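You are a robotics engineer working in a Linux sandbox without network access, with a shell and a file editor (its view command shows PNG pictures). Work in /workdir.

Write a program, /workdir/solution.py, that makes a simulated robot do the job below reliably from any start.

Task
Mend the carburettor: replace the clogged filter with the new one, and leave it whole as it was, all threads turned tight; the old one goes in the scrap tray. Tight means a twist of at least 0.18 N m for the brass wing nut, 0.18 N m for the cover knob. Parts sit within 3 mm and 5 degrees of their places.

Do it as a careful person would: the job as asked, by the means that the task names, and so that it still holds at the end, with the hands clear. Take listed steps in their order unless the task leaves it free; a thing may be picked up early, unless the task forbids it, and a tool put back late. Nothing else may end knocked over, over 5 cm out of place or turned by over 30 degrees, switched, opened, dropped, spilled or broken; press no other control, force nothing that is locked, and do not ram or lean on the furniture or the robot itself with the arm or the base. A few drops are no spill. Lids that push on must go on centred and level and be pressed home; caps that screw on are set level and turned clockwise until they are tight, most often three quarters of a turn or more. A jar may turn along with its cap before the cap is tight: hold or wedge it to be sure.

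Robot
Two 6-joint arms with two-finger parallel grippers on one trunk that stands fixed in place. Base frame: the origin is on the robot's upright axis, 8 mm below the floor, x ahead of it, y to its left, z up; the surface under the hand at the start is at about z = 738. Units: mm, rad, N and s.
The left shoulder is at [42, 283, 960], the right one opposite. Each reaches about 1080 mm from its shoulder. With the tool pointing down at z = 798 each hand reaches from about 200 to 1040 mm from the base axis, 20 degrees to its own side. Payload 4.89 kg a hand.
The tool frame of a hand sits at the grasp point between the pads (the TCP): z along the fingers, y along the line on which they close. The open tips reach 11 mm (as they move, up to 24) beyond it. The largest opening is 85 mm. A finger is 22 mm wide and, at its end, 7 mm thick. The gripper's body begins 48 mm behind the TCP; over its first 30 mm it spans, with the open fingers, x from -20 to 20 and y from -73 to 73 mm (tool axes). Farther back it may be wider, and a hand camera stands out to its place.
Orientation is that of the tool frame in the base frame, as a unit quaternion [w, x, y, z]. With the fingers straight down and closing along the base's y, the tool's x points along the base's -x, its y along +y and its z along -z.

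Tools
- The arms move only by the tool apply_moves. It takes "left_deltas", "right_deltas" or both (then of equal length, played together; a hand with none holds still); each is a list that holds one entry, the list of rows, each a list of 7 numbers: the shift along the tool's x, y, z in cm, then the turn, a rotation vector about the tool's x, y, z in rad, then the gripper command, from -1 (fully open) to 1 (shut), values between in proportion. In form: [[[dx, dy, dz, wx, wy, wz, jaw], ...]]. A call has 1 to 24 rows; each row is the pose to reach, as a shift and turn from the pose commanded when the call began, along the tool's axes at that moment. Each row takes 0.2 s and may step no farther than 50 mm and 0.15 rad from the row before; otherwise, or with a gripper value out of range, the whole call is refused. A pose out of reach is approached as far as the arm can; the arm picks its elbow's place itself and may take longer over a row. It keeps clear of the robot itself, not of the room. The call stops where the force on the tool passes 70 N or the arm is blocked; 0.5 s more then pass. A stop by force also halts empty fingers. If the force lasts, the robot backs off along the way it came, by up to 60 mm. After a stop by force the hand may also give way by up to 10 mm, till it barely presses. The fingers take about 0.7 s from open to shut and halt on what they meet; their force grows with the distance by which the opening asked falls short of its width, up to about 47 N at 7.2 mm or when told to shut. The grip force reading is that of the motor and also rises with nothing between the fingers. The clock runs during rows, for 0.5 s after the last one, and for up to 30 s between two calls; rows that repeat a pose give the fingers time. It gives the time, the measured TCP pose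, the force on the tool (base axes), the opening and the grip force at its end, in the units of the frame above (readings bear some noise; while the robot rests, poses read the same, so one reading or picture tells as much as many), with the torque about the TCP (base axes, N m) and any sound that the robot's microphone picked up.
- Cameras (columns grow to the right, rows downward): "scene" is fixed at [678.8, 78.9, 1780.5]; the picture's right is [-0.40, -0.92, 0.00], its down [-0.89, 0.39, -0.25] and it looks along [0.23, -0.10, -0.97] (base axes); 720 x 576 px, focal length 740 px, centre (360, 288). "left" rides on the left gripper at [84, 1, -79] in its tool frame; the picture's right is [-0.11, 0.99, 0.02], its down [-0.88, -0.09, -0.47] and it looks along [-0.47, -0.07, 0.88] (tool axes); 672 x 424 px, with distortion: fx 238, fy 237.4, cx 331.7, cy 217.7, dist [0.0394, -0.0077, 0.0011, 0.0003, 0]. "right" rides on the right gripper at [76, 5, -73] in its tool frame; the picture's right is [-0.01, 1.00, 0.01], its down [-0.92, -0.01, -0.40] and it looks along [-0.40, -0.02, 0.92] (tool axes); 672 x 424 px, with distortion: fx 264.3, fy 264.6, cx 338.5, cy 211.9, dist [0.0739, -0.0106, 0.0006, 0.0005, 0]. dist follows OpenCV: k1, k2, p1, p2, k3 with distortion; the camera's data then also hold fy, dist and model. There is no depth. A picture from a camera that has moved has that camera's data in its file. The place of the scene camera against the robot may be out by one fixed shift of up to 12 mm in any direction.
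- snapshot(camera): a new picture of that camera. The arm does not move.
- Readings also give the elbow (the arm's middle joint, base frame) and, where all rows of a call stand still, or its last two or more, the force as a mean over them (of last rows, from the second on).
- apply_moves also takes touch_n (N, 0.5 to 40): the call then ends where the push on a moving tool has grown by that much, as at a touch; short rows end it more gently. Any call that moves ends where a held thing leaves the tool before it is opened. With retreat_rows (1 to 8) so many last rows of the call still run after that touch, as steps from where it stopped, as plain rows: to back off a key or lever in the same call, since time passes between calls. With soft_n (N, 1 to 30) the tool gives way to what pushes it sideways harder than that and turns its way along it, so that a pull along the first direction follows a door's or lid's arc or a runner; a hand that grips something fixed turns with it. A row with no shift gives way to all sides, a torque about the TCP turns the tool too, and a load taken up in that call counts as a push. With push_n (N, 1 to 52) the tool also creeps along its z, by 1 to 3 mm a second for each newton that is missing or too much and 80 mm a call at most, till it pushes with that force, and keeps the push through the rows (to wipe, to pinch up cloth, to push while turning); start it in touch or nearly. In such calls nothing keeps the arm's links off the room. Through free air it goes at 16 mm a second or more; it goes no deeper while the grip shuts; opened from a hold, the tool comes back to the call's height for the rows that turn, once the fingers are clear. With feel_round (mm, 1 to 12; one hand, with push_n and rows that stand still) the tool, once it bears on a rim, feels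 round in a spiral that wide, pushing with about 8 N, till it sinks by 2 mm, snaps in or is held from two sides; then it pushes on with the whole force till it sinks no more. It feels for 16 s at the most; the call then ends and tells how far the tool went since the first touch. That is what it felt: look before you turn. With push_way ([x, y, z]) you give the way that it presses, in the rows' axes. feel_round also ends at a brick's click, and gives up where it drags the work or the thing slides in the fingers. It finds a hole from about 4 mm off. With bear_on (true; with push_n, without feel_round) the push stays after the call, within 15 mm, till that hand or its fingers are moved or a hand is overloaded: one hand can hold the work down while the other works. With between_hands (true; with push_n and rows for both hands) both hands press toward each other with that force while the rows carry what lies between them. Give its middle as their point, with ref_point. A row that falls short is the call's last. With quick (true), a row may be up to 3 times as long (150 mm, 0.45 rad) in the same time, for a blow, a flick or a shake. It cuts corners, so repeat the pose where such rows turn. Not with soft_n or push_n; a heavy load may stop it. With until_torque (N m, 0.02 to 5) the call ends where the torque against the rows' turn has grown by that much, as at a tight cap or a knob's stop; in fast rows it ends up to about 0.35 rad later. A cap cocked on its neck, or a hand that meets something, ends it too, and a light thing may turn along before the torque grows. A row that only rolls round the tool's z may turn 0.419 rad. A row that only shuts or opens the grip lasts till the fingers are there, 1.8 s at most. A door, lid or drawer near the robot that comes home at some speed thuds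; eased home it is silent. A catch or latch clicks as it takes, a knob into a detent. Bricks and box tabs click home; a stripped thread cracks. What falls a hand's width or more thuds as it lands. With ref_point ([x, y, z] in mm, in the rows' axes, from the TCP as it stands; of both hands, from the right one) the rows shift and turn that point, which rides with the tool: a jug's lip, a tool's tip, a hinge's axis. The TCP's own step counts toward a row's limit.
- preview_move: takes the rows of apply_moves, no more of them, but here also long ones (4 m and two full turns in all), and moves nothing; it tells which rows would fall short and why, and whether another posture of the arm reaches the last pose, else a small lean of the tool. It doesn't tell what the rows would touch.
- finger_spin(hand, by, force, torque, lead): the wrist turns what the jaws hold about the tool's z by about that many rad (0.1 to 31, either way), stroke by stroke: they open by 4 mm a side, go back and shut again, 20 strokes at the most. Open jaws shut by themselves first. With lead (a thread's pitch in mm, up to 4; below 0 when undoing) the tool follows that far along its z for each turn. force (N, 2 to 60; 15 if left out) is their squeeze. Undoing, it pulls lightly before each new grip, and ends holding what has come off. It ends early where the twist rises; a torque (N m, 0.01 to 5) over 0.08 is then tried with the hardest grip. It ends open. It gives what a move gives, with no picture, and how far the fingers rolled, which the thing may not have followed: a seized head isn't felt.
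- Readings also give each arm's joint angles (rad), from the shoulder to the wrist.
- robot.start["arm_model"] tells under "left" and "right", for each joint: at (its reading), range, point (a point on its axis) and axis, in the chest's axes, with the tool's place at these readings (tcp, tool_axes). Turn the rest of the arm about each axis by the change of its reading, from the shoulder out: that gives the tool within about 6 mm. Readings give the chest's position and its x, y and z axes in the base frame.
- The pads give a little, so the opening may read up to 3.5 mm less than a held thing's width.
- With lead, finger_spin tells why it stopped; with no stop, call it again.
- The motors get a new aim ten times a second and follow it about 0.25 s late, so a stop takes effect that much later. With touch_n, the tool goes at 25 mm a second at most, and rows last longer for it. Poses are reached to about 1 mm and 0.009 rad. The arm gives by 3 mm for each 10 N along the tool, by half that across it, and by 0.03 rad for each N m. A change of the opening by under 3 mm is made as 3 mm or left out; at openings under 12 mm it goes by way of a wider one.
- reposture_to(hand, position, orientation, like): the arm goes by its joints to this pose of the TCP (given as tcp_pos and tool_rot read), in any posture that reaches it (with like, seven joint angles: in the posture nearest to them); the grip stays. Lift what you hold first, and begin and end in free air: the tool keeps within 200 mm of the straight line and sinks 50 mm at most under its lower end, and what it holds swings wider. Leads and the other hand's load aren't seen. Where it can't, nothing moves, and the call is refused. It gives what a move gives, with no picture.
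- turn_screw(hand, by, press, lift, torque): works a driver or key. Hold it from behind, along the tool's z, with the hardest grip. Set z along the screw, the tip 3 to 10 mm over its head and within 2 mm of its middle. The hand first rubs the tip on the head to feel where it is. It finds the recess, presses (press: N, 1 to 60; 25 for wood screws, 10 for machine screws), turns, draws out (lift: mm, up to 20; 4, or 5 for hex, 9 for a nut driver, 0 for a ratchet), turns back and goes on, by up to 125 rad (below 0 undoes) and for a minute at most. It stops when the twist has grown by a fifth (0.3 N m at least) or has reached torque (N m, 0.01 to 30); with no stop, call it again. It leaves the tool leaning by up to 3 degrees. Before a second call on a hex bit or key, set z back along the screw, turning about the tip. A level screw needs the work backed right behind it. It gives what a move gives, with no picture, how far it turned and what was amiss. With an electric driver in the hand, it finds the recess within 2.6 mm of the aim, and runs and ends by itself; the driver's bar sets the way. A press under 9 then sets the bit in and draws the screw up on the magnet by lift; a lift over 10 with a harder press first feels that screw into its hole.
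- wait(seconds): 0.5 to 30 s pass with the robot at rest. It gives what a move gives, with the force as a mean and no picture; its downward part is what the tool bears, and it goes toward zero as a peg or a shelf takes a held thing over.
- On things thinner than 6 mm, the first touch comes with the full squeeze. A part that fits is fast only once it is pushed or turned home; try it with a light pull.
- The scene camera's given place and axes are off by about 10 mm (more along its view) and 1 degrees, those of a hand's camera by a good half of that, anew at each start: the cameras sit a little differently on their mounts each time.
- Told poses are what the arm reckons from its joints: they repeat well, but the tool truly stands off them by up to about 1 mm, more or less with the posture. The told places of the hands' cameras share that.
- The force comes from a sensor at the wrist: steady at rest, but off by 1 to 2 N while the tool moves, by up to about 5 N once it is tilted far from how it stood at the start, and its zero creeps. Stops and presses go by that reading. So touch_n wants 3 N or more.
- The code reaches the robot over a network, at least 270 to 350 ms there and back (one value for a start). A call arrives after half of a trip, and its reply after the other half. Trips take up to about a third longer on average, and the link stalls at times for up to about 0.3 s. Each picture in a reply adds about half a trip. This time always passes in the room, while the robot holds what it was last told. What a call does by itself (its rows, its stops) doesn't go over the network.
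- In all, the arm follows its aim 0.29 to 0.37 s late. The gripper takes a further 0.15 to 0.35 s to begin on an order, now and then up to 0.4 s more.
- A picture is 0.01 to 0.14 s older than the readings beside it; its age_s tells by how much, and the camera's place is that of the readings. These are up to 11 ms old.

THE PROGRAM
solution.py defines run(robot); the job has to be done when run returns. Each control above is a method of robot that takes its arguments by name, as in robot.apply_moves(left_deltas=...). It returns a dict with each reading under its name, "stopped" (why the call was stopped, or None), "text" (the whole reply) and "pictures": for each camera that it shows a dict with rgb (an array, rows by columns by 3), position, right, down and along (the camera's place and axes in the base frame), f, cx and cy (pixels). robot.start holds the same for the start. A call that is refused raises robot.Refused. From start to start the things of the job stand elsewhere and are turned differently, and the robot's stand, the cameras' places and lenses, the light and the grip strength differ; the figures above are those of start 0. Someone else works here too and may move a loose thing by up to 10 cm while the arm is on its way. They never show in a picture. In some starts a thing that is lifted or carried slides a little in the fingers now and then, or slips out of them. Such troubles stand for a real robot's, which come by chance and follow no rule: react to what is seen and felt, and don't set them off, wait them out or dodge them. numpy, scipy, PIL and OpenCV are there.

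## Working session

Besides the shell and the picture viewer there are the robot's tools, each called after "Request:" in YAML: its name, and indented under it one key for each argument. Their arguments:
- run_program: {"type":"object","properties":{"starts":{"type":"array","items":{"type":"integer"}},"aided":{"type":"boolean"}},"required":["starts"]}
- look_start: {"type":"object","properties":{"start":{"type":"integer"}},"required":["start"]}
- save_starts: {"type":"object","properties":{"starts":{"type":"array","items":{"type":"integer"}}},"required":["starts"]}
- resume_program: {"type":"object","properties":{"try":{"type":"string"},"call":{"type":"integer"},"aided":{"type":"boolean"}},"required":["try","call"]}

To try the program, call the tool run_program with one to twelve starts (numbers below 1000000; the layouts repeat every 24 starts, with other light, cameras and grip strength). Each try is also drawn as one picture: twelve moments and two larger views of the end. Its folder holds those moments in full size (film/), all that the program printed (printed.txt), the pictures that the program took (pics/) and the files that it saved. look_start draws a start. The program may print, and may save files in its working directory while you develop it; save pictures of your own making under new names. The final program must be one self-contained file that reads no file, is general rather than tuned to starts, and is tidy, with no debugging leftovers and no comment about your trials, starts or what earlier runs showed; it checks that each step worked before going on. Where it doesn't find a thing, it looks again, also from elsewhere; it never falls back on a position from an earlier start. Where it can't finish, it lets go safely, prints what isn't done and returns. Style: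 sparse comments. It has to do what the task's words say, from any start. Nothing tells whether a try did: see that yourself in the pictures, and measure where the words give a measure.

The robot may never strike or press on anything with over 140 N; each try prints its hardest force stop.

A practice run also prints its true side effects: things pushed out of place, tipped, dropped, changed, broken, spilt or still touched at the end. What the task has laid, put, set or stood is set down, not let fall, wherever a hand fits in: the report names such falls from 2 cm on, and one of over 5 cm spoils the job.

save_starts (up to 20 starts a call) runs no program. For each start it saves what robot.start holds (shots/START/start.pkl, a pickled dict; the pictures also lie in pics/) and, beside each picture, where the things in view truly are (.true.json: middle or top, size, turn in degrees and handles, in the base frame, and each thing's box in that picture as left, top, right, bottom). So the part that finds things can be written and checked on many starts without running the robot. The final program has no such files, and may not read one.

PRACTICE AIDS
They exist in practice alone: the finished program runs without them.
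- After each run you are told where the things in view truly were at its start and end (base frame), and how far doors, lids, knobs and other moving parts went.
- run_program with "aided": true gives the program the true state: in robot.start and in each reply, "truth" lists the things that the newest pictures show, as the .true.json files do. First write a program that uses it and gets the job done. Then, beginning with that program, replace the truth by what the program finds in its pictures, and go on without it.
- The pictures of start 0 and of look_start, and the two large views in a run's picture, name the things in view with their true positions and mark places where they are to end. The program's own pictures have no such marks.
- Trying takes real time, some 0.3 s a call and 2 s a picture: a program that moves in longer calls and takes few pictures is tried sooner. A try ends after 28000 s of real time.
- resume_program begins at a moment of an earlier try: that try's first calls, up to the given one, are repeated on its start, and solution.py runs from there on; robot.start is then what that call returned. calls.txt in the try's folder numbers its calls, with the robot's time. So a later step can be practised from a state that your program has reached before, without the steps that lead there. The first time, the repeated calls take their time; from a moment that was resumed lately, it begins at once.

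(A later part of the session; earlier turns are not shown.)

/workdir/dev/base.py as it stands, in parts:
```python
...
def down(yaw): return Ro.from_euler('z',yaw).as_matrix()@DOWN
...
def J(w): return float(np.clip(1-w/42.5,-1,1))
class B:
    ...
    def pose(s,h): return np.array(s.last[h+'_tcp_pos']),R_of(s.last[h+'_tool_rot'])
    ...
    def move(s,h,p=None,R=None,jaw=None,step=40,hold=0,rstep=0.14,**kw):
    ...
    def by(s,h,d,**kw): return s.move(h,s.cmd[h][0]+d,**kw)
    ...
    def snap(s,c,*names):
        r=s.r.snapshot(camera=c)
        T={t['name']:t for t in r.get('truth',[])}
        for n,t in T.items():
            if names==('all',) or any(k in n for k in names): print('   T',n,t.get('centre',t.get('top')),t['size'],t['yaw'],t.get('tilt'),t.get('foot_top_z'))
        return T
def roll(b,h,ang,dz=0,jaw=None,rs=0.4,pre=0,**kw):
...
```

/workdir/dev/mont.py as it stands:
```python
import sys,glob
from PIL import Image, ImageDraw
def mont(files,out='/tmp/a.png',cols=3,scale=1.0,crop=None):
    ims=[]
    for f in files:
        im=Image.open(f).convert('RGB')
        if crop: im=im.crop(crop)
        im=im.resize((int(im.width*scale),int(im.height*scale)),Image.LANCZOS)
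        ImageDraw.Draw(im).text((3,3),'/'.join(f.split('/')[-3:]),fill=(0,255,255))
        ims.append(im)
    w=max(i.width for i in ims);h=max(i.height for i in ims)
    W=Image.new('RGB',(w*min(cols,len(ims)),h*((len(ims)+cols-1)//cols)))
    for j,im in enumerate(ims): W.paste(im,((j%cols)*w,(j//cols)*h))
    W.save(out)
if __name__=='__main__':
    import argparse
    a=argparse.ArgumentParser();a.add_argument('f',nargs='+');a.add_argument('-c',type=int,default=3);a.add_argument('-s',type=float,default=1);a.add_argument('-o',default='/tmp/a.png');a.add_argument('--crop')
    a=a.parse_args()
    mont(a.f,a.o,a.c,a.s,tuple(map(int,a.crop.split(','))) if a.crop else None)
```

```bash
cd /workdir; cat runs/007*/printed.txt | cut -c1-260|head -44; tail -1 runs/007*/calls.txt; python3 dev/mont.py $(ls runs/007*/pics/*.png | head -6) -c 3 --crop 220,160,480,380 -s 2
```

```text
mv[857.3  22.2 900. ]  | t 319.2 [857.5  22.  900.7] e [ 0.2 -0.2  0.7] [-2.  3.  0.] yaw 1.27 F [0.1, -0.8, 0.3] M [0.11, 0.0, 0.0] gap 44.6 0.1 
mv[857.3  22.2 876. ] {'touch_n': 5} | t 321.0 [857.8  22.  876.3] e [ 0.5 -0.2  0.3] [-2.  3. -4.] yaw 1.27 F [-0.1, -0.3, 0.3] M [0.06, -0.03, 0.01] gap 43.9 0.1 
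   T brass wing nut [857.0, 22.0, 858.0] [35.0, 17.0, 17.0] -107.0 0 [850.0, 867.0]
mv[857.3  22.2 876. ]  | t 323.4 [857.5  22.1 876.4] e [ 0.2 -0.1  0.4] [-4.  5. -4.] yaw 1.27 F [-0.88, -0.08, 0.44] M [0.08, 0.04, 0.01] gap 15.5 46.8 
   T brass wing nut [857.0, 22.0, 858.0] [35.0, 17.0, 17.0] -107.0 0 [850.0, 867.0]
roll -1.00 {'until_torque': 0.8} q6 2.58 | t 326.7 [857.7  22.1 876.6] e [ 0.4  -0.1   0.44] [-2.  5. -6.] yaw 2.27 F [-4.3, 2.1, 1.0] M [0.01, 0.04, -0.02] gap 15.5 46.7 
   T mower carburettor [857.0, 22.0, 811.0] [155.0, 124.0, 146.0] -107.0 0 [738.0, 884.0]
   T brass wing nut [857.0, 22.0, 858.0] [35.0, 17.0, 17.0] -50.0 0 [850.0, 867.0]
roll 3.14 {} q6 -0.56 | t 330.8 [858.2  21.9 876.6] e [ 0.9  -0.3   0.44] [-2.  1. -3.] yaw -0.87 F [-0.2, 0.1, 0.2] M [-0.01, -0.04, -0.01] gap 44.6 0.1 
roll -3.14 {} q6 2.59 | t 334.3 [856.7  22.8 877.1] e [-0.6   0.6   0.44] [3. 1. 3.] yaw 2.28 F [-3.0, 3.5, 0.3] M [0.11, 0.08, -0.04] gap 15.5 46.9 
roll 3.14 {} q6 -0.56 | t 338.0 [857.6  21.9 877.2] e [ 0.3  -0.3   0.54] [ 0.  0. -6.] yaw -0.87 F [0.6, 0.0, 0.7] M [-0.01, 0.08, -0.01] gap 44.6 0.2 
roll -3.14 {} q6 2.59 | t 341.3 [856.9  22.7 877.9] e [-0.4   0.5   0.74] [3. 5. 3.] yaw 2.28 F [-3.0, 3.9, 1.4] M [0.06, 0.09, -0.03] gap 15.5 47.0 
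mv[857.3  22.2 878.2]  | t 342.8 [856.9  22.7 877.9] e [-0.4   0.5  -0.26] [4. 5. 5.] yaw 2.28 F [-2.52, 3.41, 1.25] M [0.15, 0.12, -0.03] gap 15.5 47.0 
   T mower carburettor [857.0, 22.0, 811.0] [155.0, 124.0, 146.0] -107.0 0 [738.0, 884.0]
   T brass wing nut [857.0, 22.0, 860.0] [35.0, 17.0, 17.0] -49.0 0 [851.0, 868.0]
29.943129539489746
115 343.1 s snapshot
```

View /tmp/a.png

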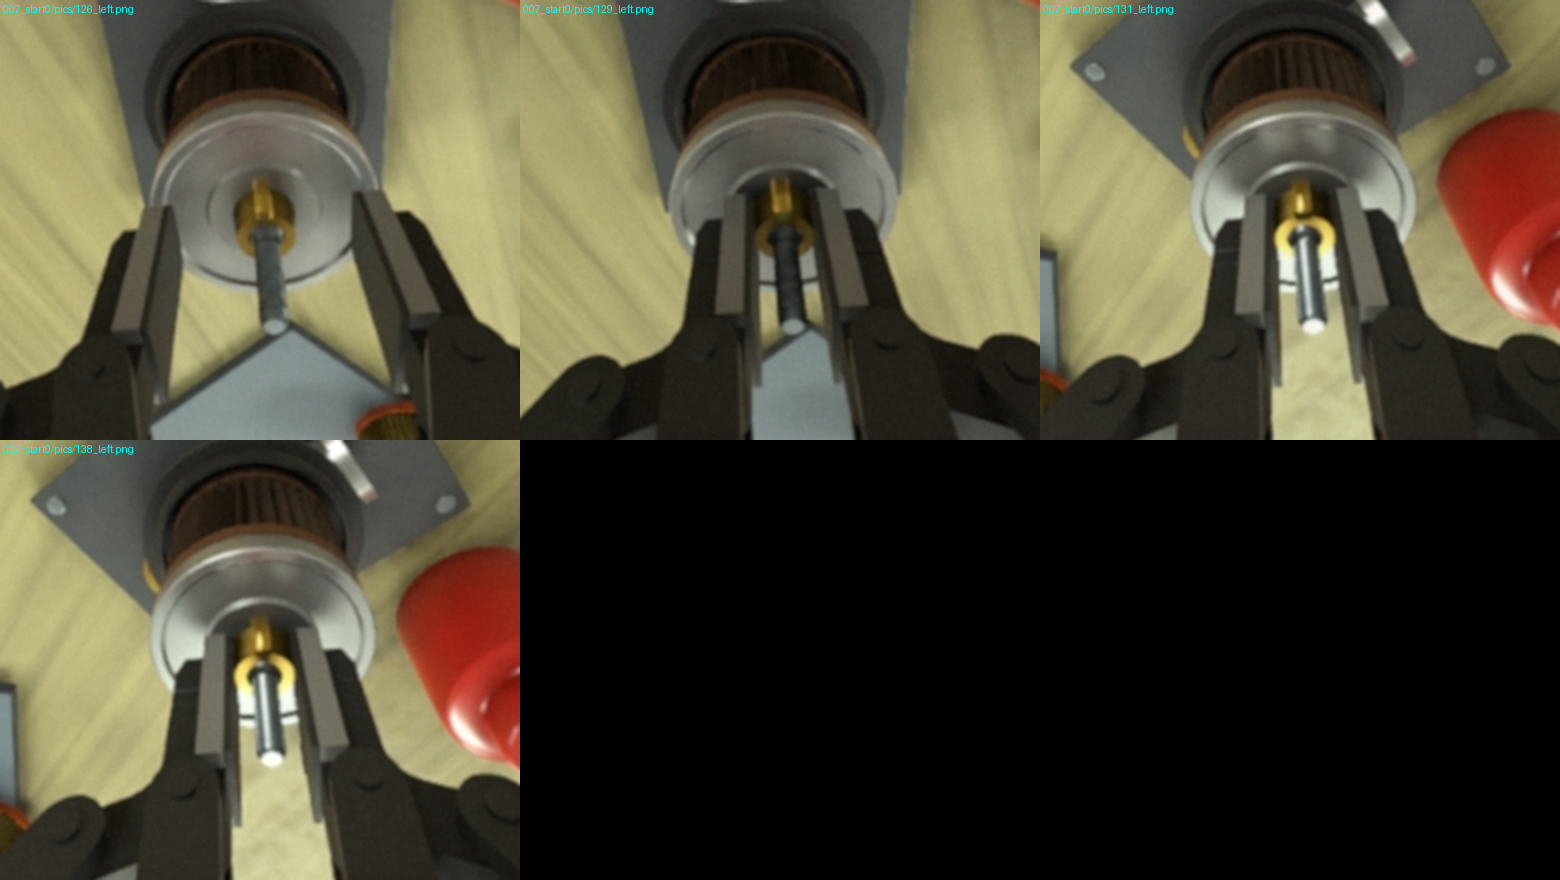

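```bash
cd /workdir && cat dev/base.py - > solution.py <<'E'
def run(robot):
    import time
    t0=time.time()
    b=B(robot); h='left'
    b.cmd[h]=(np.array([857.3,22.2,878.2]),down(np.radians(73)+1))
    b.by(h,[0,0,-0.5])
    roll(b,h,np.pi,jaw=J(44),pre=1)
    for i in range(16):
        roll(b,h,-np.pi,dz=0.5,jaw=1,pre=1)
        if i%2==1 or i>5:
            b.by(h,[0,0,2.5],hold=2)
            b.snap(h,'nut','carb')
            if b.last[h+'_mean force'][2]>-1.5: break
            b.by(h,[0,0,-2.5])
        roll(b,h,np.pi,jaw=J(44),pre=1)
    b.by(h,[0,0,10],touch_n=5); b.snap(h,'nut','carb')
    if not b.last['stopped']:
        b.by(h,[0,0,25],touch_n=5); b.snap(h,'nut','carb')
    print(time.time()-t0)
E
```

```text
(no output)
```

Request:
resume_program:
  try: "007_start0"
  call: 114
  aided: true

```text
start 0: the program ran to its end; ended at 426 s after 40 calls; force stops 0; side effects: ac nut is still touched; picture: runs/008_start0/film.png
truly, at the start (base frame, mm): mower carburettor middle [858.0, 23.0, 811.0], turned -107.0 degrees; new filter middle [864.0, 320.0, 773.0], turned -8.0 degrees; air filter cover middle [858.0, 23.0, 832.0], turned -107.0 degrees; cover knob middle [858.0, 23.0, 883.0], turned -107.0 degrees; scrap tray top [1010.0, -253.0, 742.0], turned -66.0 degrees; air cleaner board middle [942.0, 347.0, 743.0], turned -66.0 degrees
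truly, at the end (base frame, mm): mower carburettor middle [857.0, 22.0, 811.0], turned -107.0 degrees; new filter middle [864.0, 320.0, 773.0], turned -8.0 degrees; filter end plate middle [857.0, 22.0, 846.0], turned -107.0 degrees; air filter cover middle [721.0, 9.0, 780.0], turned -107.0 degrees; brass wing nut middle [858.0, 21.0, 903.0], turned 133.0 degrees; cover knob middle [721.0, 129.0, 747.0], turned -106.0 degrees; clogged filter middle [857.0, 22.0, 816.0], turned -107.0 degrees; scrap tray top [1010.0, -253.0, 742.0], turned -66.0 degrees; scrap tray middle [1010.0, -253.0, 753.0], turned -66.0 degrees; air cleaner board middle [942.0, 347.0, 743.0], turned -66.0 degrees; air cleaner leaflet middle [1271.0, 76.0, 871.0], turned -87.0 degrees
.3 881.5] e [ 0.1  0.1 -2.2] [5. 6. 3.] yaw 2.28 F [-2.61, 1.94, -2.46] M [0.06, 0.05, -0.03] gap 15.5 46.7 
   T mower carburettor [857.0, 22.0, 811.0] [155.0, 124.0, 146.0] -107.0 0 [738.0, 884.0]
   T brass wing nut [857.0, 22.0, 864.0] [35.0, 17.0, 17.0] 133.0 0 [856.0, 873.0]
mv[857.3  22.2 881.2]  | t 403.7 [857.4  22.3 881.5] e [0.1 0.1 0.3] [5. 6. 3.] yaw 2.28 F [-2.2, 1.7, 0.9] M [0.07, 0.11, -0.03] gap 15.5 46.7 
roll 3.14 {} q6 -0.56 | t 406.8 [858.4  22.  881.8] e [ 1.1 -0.2  0.6] [-5.  3. -2.] yaw -0.87 F [0.5, -0.4, 0.3] M [0.06, 0.06, 0.0] gap 44.6 0.0 
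roll -3.14 {} q6 2.59 | t 410.1 [857.   22.8 882.4] e [-0.3  0.6  0.7] [4. 0. 3.] yaw 2.28 F [-3.1, 3.6, 0.2] M [0.09, 0.02, -0.03] gap 15.5 47.3 
mv[857.3  22.2 884.2]  | t 411.5 [857.   22.8 882.4] e [-0.3  0.6 -1.8] [3. 3. 3.] yaw 2.28 F [-2.46, 1.54, -2.98] M [0.12, 0.09, -0.02] gap 15.5 46.4 
   T mower carburettor [857.0, 22.0, 811.0] [155.0, 124.0, 146.0] -107.0 0 [738.0, 884.0]
   T brass wing nut [857.0, 22.0, 865.0] [35.0, 17.0, 17.0] -47.0 0 [857.0, 873.0]
mv[857.3  22.2 881.7]  | t 413.1 [857.   22.8 882.4] e [-0.3  0.6  0.7] [3. 3. 3.] yaw 2.28 F [-2.3, 1.6, 0.4] M [0.1, 0.11, -0.01] gap 15.5 47.0 
roll 3.14 {} q6 -0.56 | t 416.1 [857.9  21.7 882.2] e [ 0.6 -0.5  0.5] [-3.  3. -3.] yaw -0.87 F [0.2, -0.9, 0.0] M [0.14, 0.02, 0.0] gap 44.6 0.0 
roll -3.14 {} q6 2.59 | t 419.6 [857.3  22.2 882.6] e [0.  0.  0.4] [3. 3. 3.] yaw 2.28 F [-2.0, 1.6, 0.3] M [0.1, 0.13, 0.0] gap 15.5 47.0 
mv[857.3  22.2 884.7]  | t 421.1 [857.3  22.3 884.1] e [ 0.   0.1 -0.6] [3. 3. 3.] yaw 2.28 F [-2.31, 1.39, -1.03] M [0.11, 0.11, 0.0] gap 15.5 46.6 
   T mower carburettor [857.0, 22.0, 811.0] [155.0, 124.0, 146.0] -107.0 0 [738.0, 884.0]
   T brass wing nut [858.0, 22.0, 867.0] [35.0, 17.0, 17.0] 133.0 0 [859.0, 875.0]
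mv[857.3  22.2 894.7] {'touch_n': 5} | t 422.8 [857.9  21.9 894.7] e [ 0.6 -0.3  0. ] [ 3.  3. -2.] yaw 2.27 F [0.7, -0.5, -0.5] M [0.08, 0.07, -0.01] gap 15.5 47.2 
   T mower carburettor [857.0, 22.0, 811.0] [155.0, 124.0, 146.0] -107.0 0 [738.0, 884.0]
   T brass wing nut [858.0, 21.0, 878.0] [35.0, 17.0, 17.0] 133.0 0 [869.0, 886.0]
mv[857.3  22.2 919.7] {'touch_n': 5} | t 425.1 [857.7  22.1 919.8] e [ 0.4 -0.1  0.1] [ 3.  3. -3.] yaw 2.27 F [0.8, -0.2, -0.5] M [0.03, 0.09, 0.0] gap 15.5 46.5 
   T mower carburettor [857.0, 22.0, 811.0] [155.0, 124.0, 146.0] -107.0 0 [738.0, 884.0]
   T brass wing nut [858.0, 21.0, 903.0] [35.0, 17.0, 17.0] 133.0 0 [894.0, 911.0]
89.02708959579468
```

```bash
cd /workdir; cat runs/008*/printed.txt | grep -v 'roll 3' | cut -c1-200|head -24; tail -1 runs/008*/calls.txt
```

```text
mv[857.3  22.2 877.7]  | t 343.9 [856.8  22.7 878. ] e [-0.5  0.5  0.3] [5. 6. 5.] yaw 2.28 F [-1.6, 3.4, 1.1] M [0.14, 0.14, -0.03] gap 15.5 46.4 
roll -3.14 {} q6 2.58 | t 350.6 [857.   22.7 878.9] e [-0.3  0.5  0.7] [ 2.  4. -2.] yaw 2.27 F [-4.2, 2.4, 0.6] M [0.04, -0.02, -0.04] gap 15.5 46.8 
roll -3.14 {} q6 2.58 | t 357.8 [856.7  22.9 878.8] e [-0.6  0.7  0.1] [2. 4. 0.] yaw 2.27 F [-3.7, 4.3, 0.3] M [0.05, 0.05, -0.03] gap 15.5 46.4 
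mv[857.3  22.2 881.2]  | t 359.3 [856.8  22.8 878.8] e [-0.5  0.6 -2.4] [4. 9. 0.] yaw 2.27 F [-4.43, 4.9, -4.32] M [0.12, 0.08, -0.02] gap 15.5 46.7 
   T mower carburettor [857.0, 22.0, 811.0] [155.0, 124.0, 146.0] -107.0 0 [738.0, 884.0]
   T brass wing nut [857.0, 22.0, 861.0] [35.0, 17.0, 17.0] -49.0 0 [853.0, 869.0]
mv[857.3  22.2 878.7]  | t 360.8 [856.8  22.8 878.8] e [-0.5  0.6  0.1] [4. 5. 0.] yaw 2.27 F [-0.8, 3.4, 0.0] M [0.14, 0.19, -0.01] gap 15.5 47.2 
roll -3.14 {} q6 2.59 | t 367.2 [856.8  22.7 879.7] e [-0.5  0.5  0.5] [ 2. -1.  3.] yaw 2.28 F [-3.7, 3.7, -0.2] M [0.12, 0.0, -0.03] gap 15.5 46.5 
roll -3.14 {} q6 2.59 | t 374.2 [856.9  22.5 880.3] e [-0.4  0.3  0.6] [2. 4. 3.] yaw 2.28 F [-4.7, 2.5, 0.4] M [0.05, -0.14, -0.02] gap 15.5 46.2 
mv[857.3  22.2 882.2]  | t 375.6 [856.9  22.5 880.3] e [-0.4  0.3 -1.9] [3. 5. 5.] yaw 2.28 F [-3.14, 1.56, -3.14] M [0.1, 0.0, -0.03] gap 15.5 47.2 
   T mower carburettor [857.0, 22.0, 811.0] [155.0, 124.0, 146.0] -107.0 0 [738.0, 884.0]
   T brass wing nut [857.0, 22.0, 862.0] [35.0, 17.0, 17.0] -48.0 0 [854.0, 871.0]
mv[857.3  22.2 879.7]  | t 377.2 [856.9  22.5 880.3] e [-0.4  0.3  0.6] [3. 5. 5.] yaw 2.28 F [-2.9, 1.6, 0.2] M [0.12, 0.01, -0.03] gap 15.5 46.3 
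roll -3.14 {} q6 2.59 | t 384.1 [857.1  22.7 880.9] e [-0.2  0.5  0.7] [3. 1. 0.] yaw 2.27 F [-3.9, 1.6, 1.0] M [0.11, 0.02, -0.03] gap 15.5 46.9 
roll -3.14 {} q6 2.59 | t 391.4 [856.8  22.7 881.1] e [-0.5  0.5  0.4] [1. 2. 0.] yaw 2.27 F [-2.1, 1.4, 0.7] M [0.11, 0.2, -0.03] gap 15.5 46.9 
mv[857.3  22.2 883.2]  | t 392.9 [856.8  22.7 881.1] e [-0.5  0.5 -2.1] [1. 2. 3.] yaw 2.28 F [-0.93, 3.13, -2.89] M [0.09, 0.16, -0.03] gap 15.5 47.0 
   T mower carburettor [857.0, 22.0, 811.0] [155.0, 124.0, 146.0] -107.0 0 [738.0, 884.0]
   T brass wing nut [857.0, 22.0, 864.0] [35.0, 17.0, 17.0] -48.0 0 [855.0, 872.0]
mv[857.3  22.2 880.7]  | t 394.4 [856.8  22.7 881.1] e [-0.5  0.5  0.4] [1. 2. 0.] yaw 2.27 F [-1.9, 1.2, 0.1] M [0.16, 0.22, -0.02] gap 15.5 46.9 
roll -3.14 {} q6 2.59 | t 400.7 [857.3  22.3 881.5] e [0.  0.1 0.3] [5. 6. 3.] yaw 2.28 F [-3.5, 2.5, 1.1] M [-0.01, 0.04, -0.04] gap 15.5 47.2 
mv[857.3  22.2 883.7]  | t 402.2 [857.4  22.3 881.5] e [ 0.1  0.1 -2.2] [5. 6. 3.] yaw 2.28 F [-2.61, 1.94, -2.46] M [0.06, 0.05, -0.03] gap 15.5 46.7 
   T mower carburettor [857.0, 22.0, 811.0] [155.0, 124.0, 146.0] -107.0 0 [738.0, 884.0]
   T brass wing nut [857.0, 22.0, 864.0] [35.0, 17.0, 17.0] 133.0 0 [856.0, 873.0]
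mv[857.3  22.2 881.2]  | t 403.7 [857.4  22.3 881.5] e [0.1 0.1 0.3] [5. 6. 3.] yaw 2.28 F [-2.2, 1.7, 0.9] M [0.07, 0.11, -0.03] gap 15.5 46.7 
154 425.4 s snapshot
```

```bash
cd /workdir && cat dev/base.py - > solution.py <<'E'
def run(robot):
    import time
    t0=time.time()
    b=B(robot); h='left'
    R=down(np.radians(73)+1)
    b.cmd[h]=(np.array([857.3,22.2,919.7]),R)
    c=np.array([857.0,22.6,914])
    for d in [0,0.7,1.3,2,3]:
        b.move(h,c+R[:,1]*d)
        b.by(h,[0,0,-16],touch_n=4,step=2); b.snap(h,'nut')
        b.move(h,c+R[:,1]*d)
    b.move(h,[857,22,925])
    b.move(h,[800,150,925],down(1.0))
    b.move(h,[740,220,925],down(-0.3)); b.snap(h,'nut')
    b.move(h,[740,220,772])
    b.by(h,[0,0,-16],touch_n=3,step=2); b.snap(h,'nut')
    b.move(h,jaw=J(30))
    b.by(h,[0,0,30],jaw=J(30)); b.snap(h,'nut')
    b.move(h,[740,220,920],jaw=J(80))
    b.move(h,[857.3,22.2,920])
    b.move(h,[857.3,22.2,862],touch_n=4); b.snap(h,'plate')
    b.move(h,jaw=1); b.snap(h,'plate')
    b.by(h,[0,0,48],touch_n=8); b.snap(h,'plate','clog')
    print(time.time()-t0)
E
```

```text
(no output)
```

Request:
resume_program:
  try: "008_start0"
  call: 153
  aided: true

```text
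start 0: the program ran to its end; ended at 478 s after 38 calls; force stops 0; side effects: ac plate is still touched; picture: runs/009_start0/film.png
truly, at the start (base frame, mm): mower carburettor middle [858.0, 23.0, 811.0], turned -107.0 degrees; new filter middle [864.0, 320.0, 773.0], turned -8.0 degrees; air filter cover middle [858.0, 23.0, 832.0], turned -107.0 degrees; cover knob middle [858.0, 23.0, 883.0], turned -107.0 degrees; scrap tray top [1010.0, -253.0, 742.0], turned -66.0 degrees; air cleaner board middle [942.0, 347.0, 743.0], turned -66.0 degrees
truly, at the end (base frame, mm): mower carburettor middle [857.0, 22.0, 811.0], turned -107.0 degrees; new filter middle [864.0, 320.0, 773.0], turned -8.0 degrees; filter end plate middle [857.0, 21.0, 894.0], turned -107.0 degrees; air filter cover middle [721.0, 9.0, 780.0], turned -107.0 degrees; brass wing nut middle [740.0, 219.0, 746.0], turned -15.0 degrees; cover knob middle [721.0, 129.0, 747.0], turned -106.0 degrees; clogged filter middle [857.0, 22.0, 816.0], turned -107.0 degrees; scrap tray top [1010.0, -253.0, 742.0], turned -66.0 degrees; scrap tray middle [1010.0, -253.0, 753.0], turned -66.0 degrees; air cleaner board middle [942.0, 347.0, 743.0], turned -66.0 degrees; air cleaner leaflet middle [1271.0, 76.0, 871.0], turned -87.0 degrees
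1, -1.0] M [0.17, 0.04, -0.01] gap 15.5 46.7 
mv[800. 150. 925.]  | t 453.8 [799.9 150.1 925.1] e [-0.1  0.1  0.1] [-8. -2.  1.] yaw 1.00 F [0.5, -0.5, -0.1] M [0.09, 0.05, 0.0] gap 15.5 47.1 
mv[740. 220. 925.]  | t 456.6 [739.8 220.3 924.4] e [-0.2  0.3 -0.6] [-5.  5.  1.] yaw -0.30 F [0.6, -1.3, 0.0] M [0.2, 0.07, 0.0] gap 15.5 46.8 
   T brass wing nut [740.0, 220.0, 907.0] [35.0, 17.0, 17.0] -15.0 0 [899.0, 916.0]
mv[740. 220. 772.]  | t 458.8 [740.3 219.2 771.2] e [ 0.3 -0.8 -0.8] [-9. -3.  1.] yaw -0.30 F [0.6, -0.6, 0.8] M [0.08, 0.06, 0.02] gap 15.5 46.9 
mv[740. 220. 756.] {'touch_n': 3} | t 460.8 [740.5 219.  763.6] e [ 0.5 -1.   7.6] [-9. -3.  1.] yaw -0.30 F [-0.2, -0.5, 0.8] M [0.05, -0.02, 0.0] gap 15.5 46.5 ["stopped in row 6 (left hand): the force on the tool changed by as much as was asked; the commanded pose now lies on the row's line, as far along as the tool got"]
   T brass wing nut [740.0, 219.0, 746.0] [35.0, 17.0, 17.0] -15.0 0 [738.0, 755.0]
mv[740.5 219.  763.6]  | t 462.9 [740.6 219.1 763.6] e [0.1 0.1 0. ] [0. 0. 0.] yaw -0.30 F [-0.04, -0.29, 0.27] M [0.05, -0.03, 0.0] gap 30.4 0.0 
mv[740.5 219.  793.6]  | t 463.9 [740.3 219.4 793.1] e [-0.2  0.4 -0.5] [0. 0. 0.] yaw -0.30 F [0.0, -0.6, -0.3] M [0.1, -0.02, 0.0] gap 30.4 0.0 
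   T brass wing nut [740.0, 219.0, 746.0] [35.0, 17.0, 17.0] -15.0 0 [738.0, 755.0]
mv[740. 220. 920.]  | t 466.0 [740.2 219.3 920.2] e [ 0.2 -0.7  0.2] [ 2.  2. -0.] yaw -0.30 F [0.2, -0.4, -0.9] M [0.07, 0.0, 0.0] gap 80.5 0.0 
mv[857.3  22.2 920. ]  | t 468.3 [857.4  21.6 918.9] e [ 0.1 -0.6 -1.1] [ 5.  3. -0.] yaw -0.30 F [0.1, -0.6, 0.5] M [0.09, 0.0, -0.01] gap 80.5 0.1 
mv[857.3  22.2 862. ] {'touch_n': 4} | t 471.4 [857.1  21.5 861.6] e [-0.2 -0.7 -0.4] [ 3.  4. -0.] yaw -0.30 F [-0.7, -0.8, 0.3] M [0.11, -0.12, -0.01] gap 80.5 0.0 
   T filter end plate [857.0, 22.0, 846.0] [60.0, 60.0, 8.0] -107.0 0 [842.0, 850.0]
mv[857.3  22.2 862. ]  | t 474.2 [857.2  21.6 861.4] e [-0.1 -0.6 -0.6] [ 5.  3. -0.] yaw -0.30 F [-0.4, -1.18, 0.29] M [0.17, -0.08, 0.0] gap 60.1 46.8 
   T filter end plate [857.0, 22.0, 846.0] [60.0, 60.0, 8.0] -107.0 0 [842.0, 850.0]
mv[857.3  22.2 910. ] {'touch_n': 8} | t 477.4 [857.3  21.5 909.1] e [ 0.  -0.7 -0.9] [ 5.  3. -0.] yaw -0.30 F [0.8, -0.9, -1.1] M [0.14, 0.09, 0.0] gap 60.1 45.9 
   T filter end plate [857.0, 21.0, 894.0] [60.0, 60.0, 8.0] -107.0 0 [889.0, 898.0]
   T clogged filter [857.0, 22.0, 816.0] [60.0, 60.0, 52.0] -107.0 0 [790.0, 842.0]
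51.81917762756348
```

```bash
cd /workdir; cat runs/009*/printed.txt | cut -c1-200|head -21; tail -1 runs/009*/calls.txt; python3 dev/mont.py $(ls runs/009*/pics/*.png | tail -8) -c 4 --crop 220,120,480,380 -s 1.8
```

```text
mv[857.   22.6 914. ]  | t 426.2 [857.6  21.8 913.9] e [ 0.6 -0.8 -0.1] [ 2. -1. -3.] yaw 2.27 F [0.3, -0.4, 0.2] M [0.05, 0.02, 0.01] gap 15.5 46.6 
mv[857.   22.6 898. ] {'touch_n': 4} | t 428.7 [857.6  21.9 898.5] e [ 0.6 -0.7  0.5] [ 1.  2. -3.] yaw 2.27 F [-0.1, 0.0, 0.2] M [0.0, -0.03, 0.01] gap 15.5 46.7 
   T brass wing nut [858.0, 22.0, 881.0] [35.0, 17.0, 17.0] 133.0 0 [873.0, 890.0]
mv[857.   22.6 914. ]  | t 430.2 [857.8  22.  914.4] e [ 0.8 -0.6  0.4] [ 1.  2. -3.] yaw 2.27 F [0.4, 0.0, -1.2] M [0.0, 0.04, -0.01] gap 15.5 46.8 
mv[856.5  22.1 914. ]  | t 431.3 [857.6  22.  914.7] e [ 1.13 -0.15  0.7 ] [ 1.  2. -3.] yaw 2.27 F [1.1, -0.2, -0.5] M [0.03, 0.15, -0.01] gap 15.5 46.8 
mv[856.5  22.1 898. ] {'touch_n': 4} | t 433.7 [857.6  21.9 898.5] e [ 1.13 -0.25  0.5 ] [ 1.  2. -3.] yaw 2.27 F [0.3, -0.4, -0.1] M [0.05, 0.02, 0.0] gap 15.5 47.0 
   T brass wing nut [858.0, 22.0, 881.0] [35.0, 17.0, 17.0] 133.0 0 [873.0, 890.0]
mv[856.5  22.1 914. ]  | t 435.2 [857.8  21.9 914.5] e [ 1.33 -0.25  0.5 ] [ 1.  2. -3.] yaw 2.27 F [0.2, -0.2, -0.4] M [0.04, 0.02, -0.01] gap 15.5 47.4 
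mv[856.   21.8 914. ]  | t 436.3 [856.1  21.2 914.5] e [ 0.09 -0.56  0.5 ] [ 1.  2. -3.] yaw 2.27 F [0.5, -0.6, -0.7] M [0.08, 0.06, 0.01] gap 15.5 46.4 
mv[856.   21.8 898. ] {'touch_n': 4} | t 438.8 [856.4  21.3 898.5] e [ 0.39 -0.46  0.5 ] [ 1.  2. -3.] yaw 2.27 F [0.2, -0.9, 0.5] M [0.13, 0.0, 0.0] gap 15.5 47.1 
   T brass wing nut [857.0, 21.0, 881.0] [35.0, 17.0, 17.0] 133.0 0 [873.0, 890.0]
mv[856.   21.8 914. ]  | t 440.3 [856.6  21.4 913.9] e [ 0.59 -0.36 -0.1 ] [ 3.  3. -3.] yaw 2.27 F [0.5, -0.6, -0.9] M [0.1, 0.06, 0.0] gap 15.5 47.0 
mv[855.5  21.3 914. ]  | t 441.4 [856.5  21.4 914.3] e [1.03 0.09 0.3 ] [ 1.  2. -3.] yaw 2.27 F [0.8, -0.3, -1.0] M [0.05, 0.11, 0.0] gap 15.5 46.8 
mv[855.5  21.3 898. ] {'touch_n': 4} | t 443.9 [856.6  21.  898.9] e [ 1.13 -0.31  0.9 ] [ 1.  2. -3.] yaw 2.27 F [0.7, -0.2, 0.5] M [0.05, 0.08, 0.01] gap 15.5 46.8 
   T brass wing nut [857.0, 21.0, 882.0] [35.0, 17.0, 17.0] 133.0 0 [873.0, 890.0]
mv[855.5  21.3 914. ]  | t 445.4 [856.4  21.1 913.4] e [ 0.93 -0.21 -0.6 ] [ 3.  3. -3.] yaw 2.27 F [0.4, -0.1, -0.4] M [0.02, 0.04, 0.01] gap 15.5 46.6 
mv[854.7  20.7 914. ]  | t 446.4 [855.   20.7 914. ] e [0.29 0.04 0.  ] [ 1.  2. -3.] yaw 2.27 F [0.5, -0.6, -0.3] M [0.1, 0.06, 0.0] gap 15.5 46.9 
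mv[854.7  20.7 898. ] {'touch_n': 4} | t 448.3 [854.8  20.5 909.5] e [ 0.09 -0.16 11.5 ] [ 3.  3. -3.] yaw 2.27 F [0.9, -0.4, 0.0] M [0.05, 0.12, 0.0] gap 15.5 46.4 ["stopped in row 5 (left hand): the
   T brass wing nut [855.0, 20.0, 893.0] [35.0, 17.0, 17.0] 133.0 0 [884.0, 901.0]
mv[854.7  20.7 914. ]  | t 449.8 [854.8  20.5 914. ] e [ 0.09 -0.16  0.  ] [-3. -1.  0.] yaw 2.27 F [0.3, -0.3, -0.7] M [0.06, 0.04, -0.01] gap 15.5 46.8 
mv[857.  22. 925.]  | t 450.9 [857.2  21.9 924.8] e [ 0.2 -0.1 -0.2] [-3. -1.  0.] yaw 2.27 F [0.4, -1.1, -1.0] M [0.17, 0.04, -0.01] gap 15.5 46.7 
191 477.7 s snapshot
```

View /tmp/a.png

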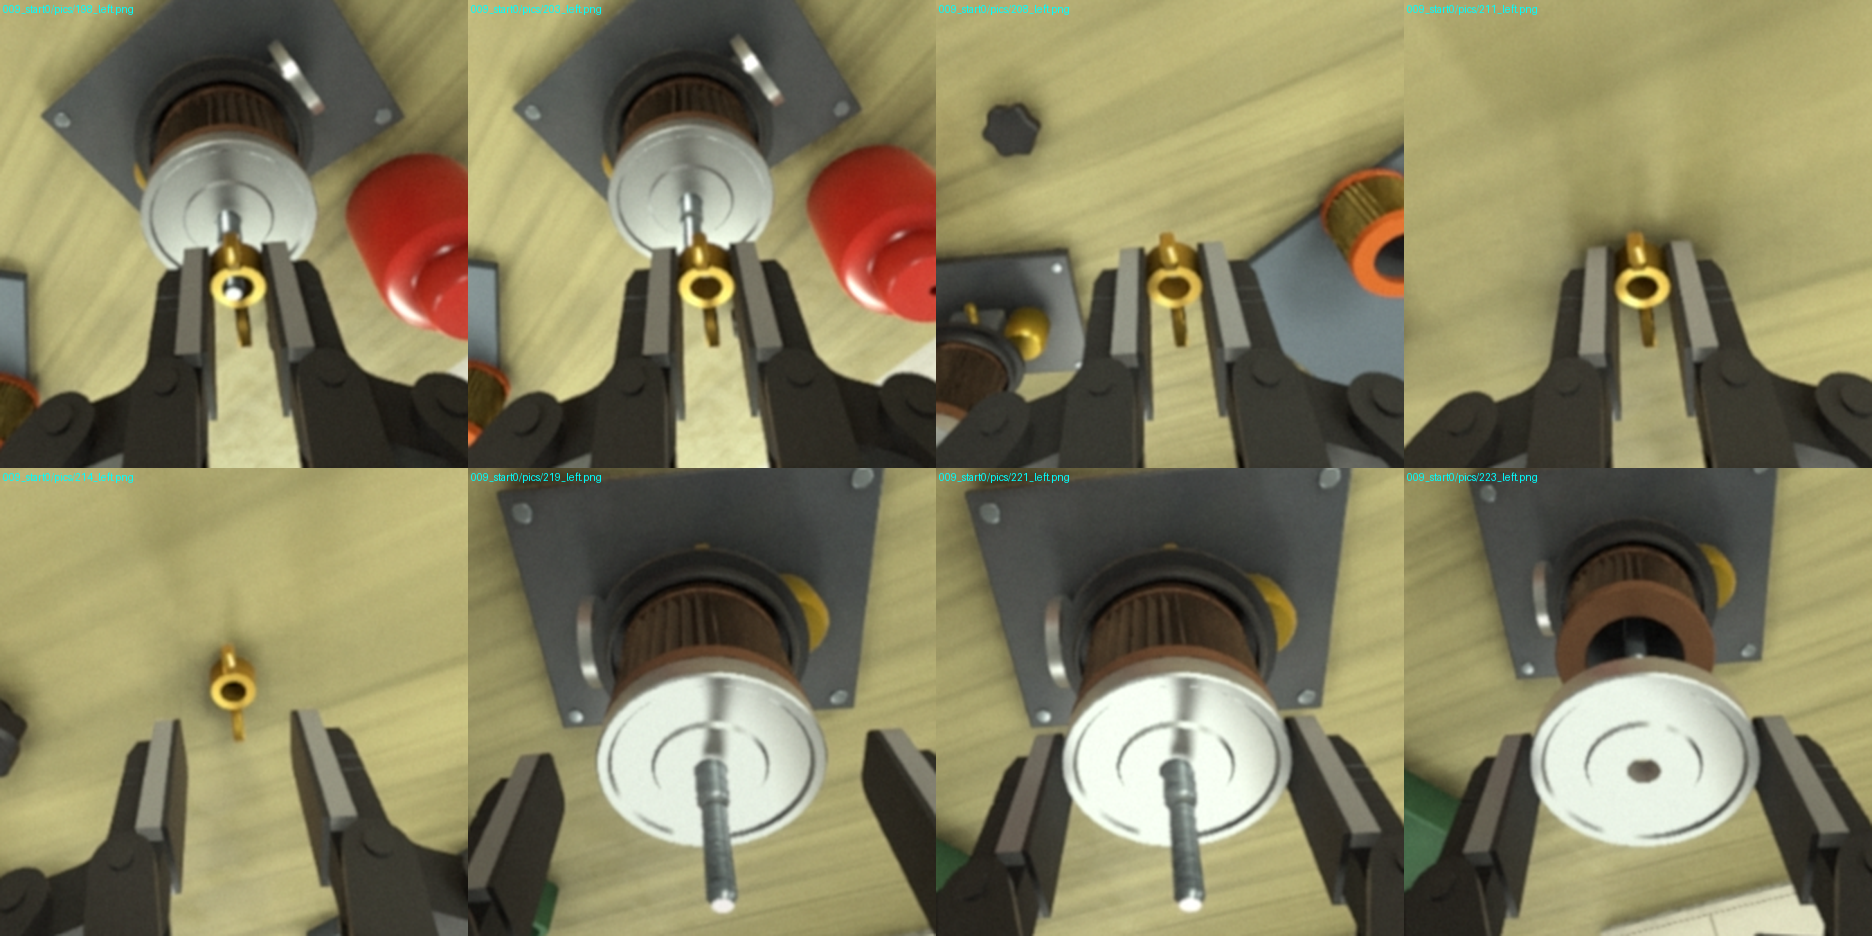

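```bash
cd /workdir && cat >> dev/base.py <<'E'
def tilted(yaw,t): return down(yaw)@Ro.from_euler('y',t).as_matrix()
E
cat dev/base.py - > solution.py <<'E'
def run(robot):
    import time
    t0=time.time()
    b=B(robot); h='left'
    R=down(-0.3)
    b.cmd[h]=(np.array([857.3,22.2,910]),R)
    c=np.array([857.3,22.2,908])
    for d in [1.3,2.5]:
        b.move(h,c+R[:,1]*d)
        b.by(h,[0,0,-16],touch_n=4,step=2); b.snap(h,'plate')
        b.move(h,c+R[:,1]*d)
    b.by(h,[0,0,-3])
    b.move(h,hold=3,push_n=8,feel_round=5); b.snap(h,'plate')
    b.move(h,[*b.pose(h)[0][:2],920],touch_n=10)
    b.move(h,[760,310,920])
    b.move(h,[720,310,768])
    b.by(h,[0,0,-16],touch_n=3,step=2); b.snap(h,'plate')
    b.move(h,jaw=J(80))
    b.by(h,[0,0,40]); b.snap(h,'plate')
    b.move(h,[720,310,950])
    b.move(h,[780,100,950],down(1.2))
    b.move(h,[800,50,950],down(2.6))
    R=tilted(2.6,0.45); print(R)
    b.move(h,[857.3,22.2,930],R); b.snap(h)
    b.move(h,[857.3,22.2,842],R,touch_n=5); b.snap(h)
    b.move(h,jaw=1); b.snap(h,'clog')
    b.by(h,[0,0,102],touch_n=10); b.snap(h,'clog')
    b.move(h,[800,-110,944]); b.snap(h)
    b.move(h,[800,-110,800])
    b.by(h,[0,0,-16],touch_n=3,step=2); b.snap(h,'clog')
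    b.move(h,jaw=-1)
    b.move(h,[800,-110,860]); b.snap(h,'clog')
    b.move(h,[800,-110,930])
    b.move(h,[857.3,22.2,930]); b.snap(h)
    b.move(h,[857.3,22.2,850]); b.snap(h)
    b.move(h,[857.3,22.2,850],down(2.6)); b.snap(h)
    b.move(h,[857.3,22.2,930],R)
    print(time.time()-t0)
E
```

```text
(no output)
```

Request:
resume_program:
  try: "009_start0"
  call: 190
  aided: true

```text
start 0: the program ran to its end; ended at 554 s after 46 calls; force stops 0; side effects: none; picture: runs/010_start0/film.png
truly, at the start (base frame, mm): mower carburettor middle [858.0, 23.0, 811.0], turned -107.0 degrees; new filter middle [864.0, 320.0, 773.0], turned -8.0 degrees; air filter cover middle [858.0, 23.0, 832.0], turned -107.0 degrees; cover knob middle [858.0, 23.0, 883.0], turned -107.0 degrees; scrap tray top [1010.0, -253.0, 742.0], turned -66.0 degrees; air cleaner board middle [942.0, 347.0, 743.0], turned -66.0 degrees
truly, at the end (base frame, mm): mower carburettor middle [858.0, 22.0, 811.0], turned -107.0 degrees; new filter middle [864.0, 320.0, 773.0], turned -8.0 degrees; filter end plate middle [720.0, 309.0, 742.0], turned -107.0 degrees; air filter cover middle [721.0, 9.0, 780.0], turned -107.0 degrees; brass wing nut middle [740.0, 219.0, 746.0], turned -15.0 degrees; cover knob middle [721.0, 129.0, 747.0], turned -106.0 degrees; clogged filter middle [802.0, -109.0, 764.0], turned -108.0 degrees; scrap tray top [1010.0, -253.0, 742.0], turned -66.0 degrees; scrap tray middle [1010.0, -253.0, 753.0], turned -66.0 degrees; air cleaner board middle [942.0, 347.0, 743.0], turned -66.0 degrees; air cleaner leaflet middle [1271.0, 76.0, 871.0], turned -87.0 degrees
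 ] {'touch_n': 5} | t 526.1 [857.3  22.4 841.6] e [ 0.   0.2 -0.4] [ 4. -3.  5.] yaw 2.60 F [0.4, 0.8, 1.6] M [-0.07, 0.08, -0.01] gap 79.9 0.1 
mv[857.3  22.2 842. ]  | t 528.8 [857.1  22.5 842.3] e [-0.2  0.3  0.3] [ 2. -2.  5.] yaw 2.60 F [0.35, 0.54, 3.24] M [-0.08, 0.08, 0.0] gap 60.1 46.8 
   T clogged filter [858.0, 22.0, 816.0] [60.0, 60.0, 52.0] -107.0 0 [790.0, 842.0]
mv[857.3  22.2 944. ] {'touch_n': 10} | t 534.2 [857.4  22.4 943.8] e [ 0.1  0.2 -0.2] [ 2. -2.  5.] yaw 2.60 F [-0.3, 0.0, 0.4] M [0.0, -0.05, 0.04] gap 60.1 46.8 
   T clogged filter [858.0, 22.0, 917.0] [60.0, 60.0, 52.0] -107.0 0 [891.0, 943.0]
mv[ 800. -110.  944.]  | t 536.5 [ 801.  -108.7  942.7] e [ 1.   1.3 -1.3] [  3.  -6. -12.] yaw 2.59 F [1.1, 0.7, 1.1] M [-0.06, 0.16, -0.05] gap 60.1 46.2 
mv[ 800. -110.  800.]  | t 538.7 [ 801.2 -108.7  798.3] e [ 1.2  1.3 -1.7] [  3.  -6. -12.] yaw 2.59 F [0.5, -0.1, 1.0] M [0.05, 0.07, 0.03] gap 60.1 46.6 
mv[ 800. -110.  784.] {'touch_n': 3} | t 540.8 [ 801.1 -108.6  790.5] e [1.1 1.4 6.5] [  3.  -6. -12.] yaw 2.59 F [0.7, 0.3, 1.7] M [-0.02, 0.1, 0.01] gap 60.1 46.7 ["stopped in row 6 (left hand): the force on the tool changed by as much as was asked; the commanded pose now lies on the row's line, as far along as the tool got"]
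   T clogged filter [802.0, -109.0, 764.0] [60.0, 60.0, 52.0] -108.0 0 [738.0, 790.0]
mv[ 801.1 -108.6  790.5]  | t 542.8 [ 801.1 -108.6  790.5] e [0. 0. 0.] [0. 0. 0.] yaw 2.59 F [0.37, 0.42, 1.65] M [0.02, 0.1, 0.01] gap 85.1 0.1 
mv[ 800. -110.  860.]  | t 544.3 [ 800.6 -109.6  860.3] e [0.6 0.4 0.3] [3. 4. 1.] yaw 2.59 F [-0.5, 0.5, 0.9] M [-0.05, -0.08, 0.01] gap 85.1 0.0 
   T clogged filter [802.0, -109.0, 764.0] [60.0, 60.0, 52.0] -108.0 0 [738.0, 790.0]
mv[ 800. -110.  930.]  | t 546.1 [ 800.6 -109.5  930.5] e [0.6 0.5 0.5] [3. 3. 0.] yaw 2.58 F [-0.2, 0.0, 1.3] M [0.01, -0.01, 0.03] gap 85.1 0.0 
mv[857.3  22.2 930. ]  | t 548.0 [855.6  22.5 929.4] e [-1.7  0.3 -0.6] [-0.  3. 15.] yaw 2.60 F [0.0, 0.4, 1.3] M [-0.03, 0.01, 0.02] gap 85.1 0.1 
mv[857.3  22.2 850. ]  | t 549.7 [855.6  22.1 849.4] e [-1.7 -0.1 -0.6] [-1.  3. 16.] yaw 2.60 F [0.0, 0.3, 1.7] M [0.01, 0.05, 0.01] gap 85.1 0.0 
mv[857.3  22.2 850. ]  | t 551.8 [854.3  21.6 849.8] e [-3.  -0.6 -0.2] [-1.  2. 16.] yaw 2.62 F [0.6, -1.0, 0.6] M [0.15, 0.07, -0.01] gap 85.1 0.1 
mv[857.3  22.2 930. ]  | t 553.9 [855.3  22.  930.1] e [-2.  -0.2  0.1] [ 0. -1. 13.] yaw 2.61 F [0.2, 0.3, 0.6] M [-0.03, 0.0, 0.01] gap 85.1 0.0 
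78.54179310798645
```

```bash
cd /workdir; cat runs/010*/printed.txt | cut -c1-460|head -16; tail -1 runs/010*/calls.txt; python3 dev/mont.py $(ls runs/010*/pics/*.png | tail -12) -c 4 --crop 200,80,500,380 -s 1.6
```

```text
mv[857.7  23.4 908. ]  | t 478.5 [857.6  22.7 907.3] e [-0.08 -0.74 -0.7 ] [-4. -1.  1.] yaw -0.30 F [0.4, -0.6, -1.3] M [0.1, 0.03, 0.0] gap 60.1 46.1 
mv[857.7  23.4 892. ] {'touch_n': 4} | t 481.0 [858.   22.6 891. ] e [ 0.32 -0.84 -1.  ] [-4. -1.  1.] yaw -0.30 F [0.1, -0.7, 0.2] M [0.1, -0.01, 0.0] gap 60.1 46.2 
   T filter end plate [858.0, 23.0, 876.0] [60.0, 60.0, 8.0] -107.0 0 [872.0, 880.0]
mv[857.7  23.4 908. ]  | t 482.5 [857.9  22.8 906.6] e [ 0.22 -0.64 -1.4 ] [-4. -1.  1.] yaw -0.30 F [0.6, -0.7, -1.5] M [0.1, 0.06, 0.0] gap 60.1 46.3 
mv[858.   24.6 908. ]  | t 483.6 [858.2  23.8 906.8] e [ 0.16 -0.79 -1.2 ] [-4. -1.  1.] yaw -0.30 F [1.0, -0.7, -0.9] M [0.1, 0.12, 0.0] gap 60.1 45.9 
mv[858.   24.6 892. ] {'touch_n': 4} | t 486.0 [858.1  23.6 891.3] e [ 0.06 -0.99 -0.7 ] [-4. -1.  1.] yaw -0.30 F [0.6, -1.3, -0.1] M [0.2, 0.06, 0.0] gap 60.1 46.5 
   T filter end plate [858.0, 23.0, 876.0] [60.0, 60.0, 8.0] -107.0 0 [871.0, 880.0]
mv[858.   24.6 908. ]  | t 487.6 [858.2  23.8 906.3] e [ 0.16 -0.79 -1.7 ] [-4. -1.  1.] yaw -0.30 F [0.6, -0.3, -1.6] M [0.04, 0.07, -0.01] gap 60.1 45.7 
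mv[858.   24.6 905. ]  | t 488.6 [858.4  23.6 904.2] e [ 0.36 -0.99 -0.8 ] [-4. -1.  1.] yaw -0.30 F [0.2, -1.3, -0.8] M [0.19, 0.0, -0.01] gap 60.1 46.1 
mv[858.   24.6 905. ] {'push_n': 8, 'feel_round': 5} | t 498.0 [857.1  21.9 861.3] e [ -0.94  -2.69 -43.7 ] [-4. -1.  1.] yaw -0.30 F [-0.85, -2.15, 5.01] M [0.06, 0.08, -0.01] gap 60.1 46.6 ['the left tool went since the first touch: [-0.3, -1.0, 0.1]', 'stopped in row 4 (left hand): it sank and bears again, or is held from two sides; the commanded pose is now the measured one']
   T filter end plate [858.0, 22.0, 846.0] [60.0, 60.0, 8.0] -107.0 0 [842.0, 850.0]
mv[857.1  21.9 920. ] {'touch_n': 10} | t 501.6 [857.6  21.8 919.8] e [ 0.5 -0.1 -0.2] [0. 0. 0.] yaw -0.30 F [0.3, -0.6, -1.1] M [0.09, 0.03, 0.0] gap 60.1 46.0 
mv[760. 310. 920.]  | t 504.1 [759.8 309.3 920.1] e [-0.2 -0.7  0.1] [0. 0. 0.] yaw -0.30 F [0.5, -1.4, -1.1] M [0.21, 0.04, -0.01] gap 60.1 46.7 
mv[720. 310. 768.]  | t 505.8 [720.  309.1 767.8] e [ 0.  -0.9 -0.2] [0. 0. 0.] yaw -0.30 F [-0.1, -1.0, -0.5] M [0.14, -0.04, 0.0] gap 60.1 45.7 
mv[720. 310. 752.] {'touch_n': 3} | t 508.2 [720.1 309.  757.7] e [ 0.1 -1.   5.7] [-2.  0. -0.] yaw -0.30 F [0.5, -1.2, 0.4] M [0.13, 0.03, 0.01] gap 60.1 46.4 ["stopped in row 8 (left hand): the force on the tool changed by as much as was asked; the commanded pose now lies on the row's line, as far along as the tool got"]
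   T filter end plate [720.0, 309.0, 742.0] [60.0, 60.0, 8.0] -107.0 0 [738.0, 746.0]
236 553.9 s apply_moves
```

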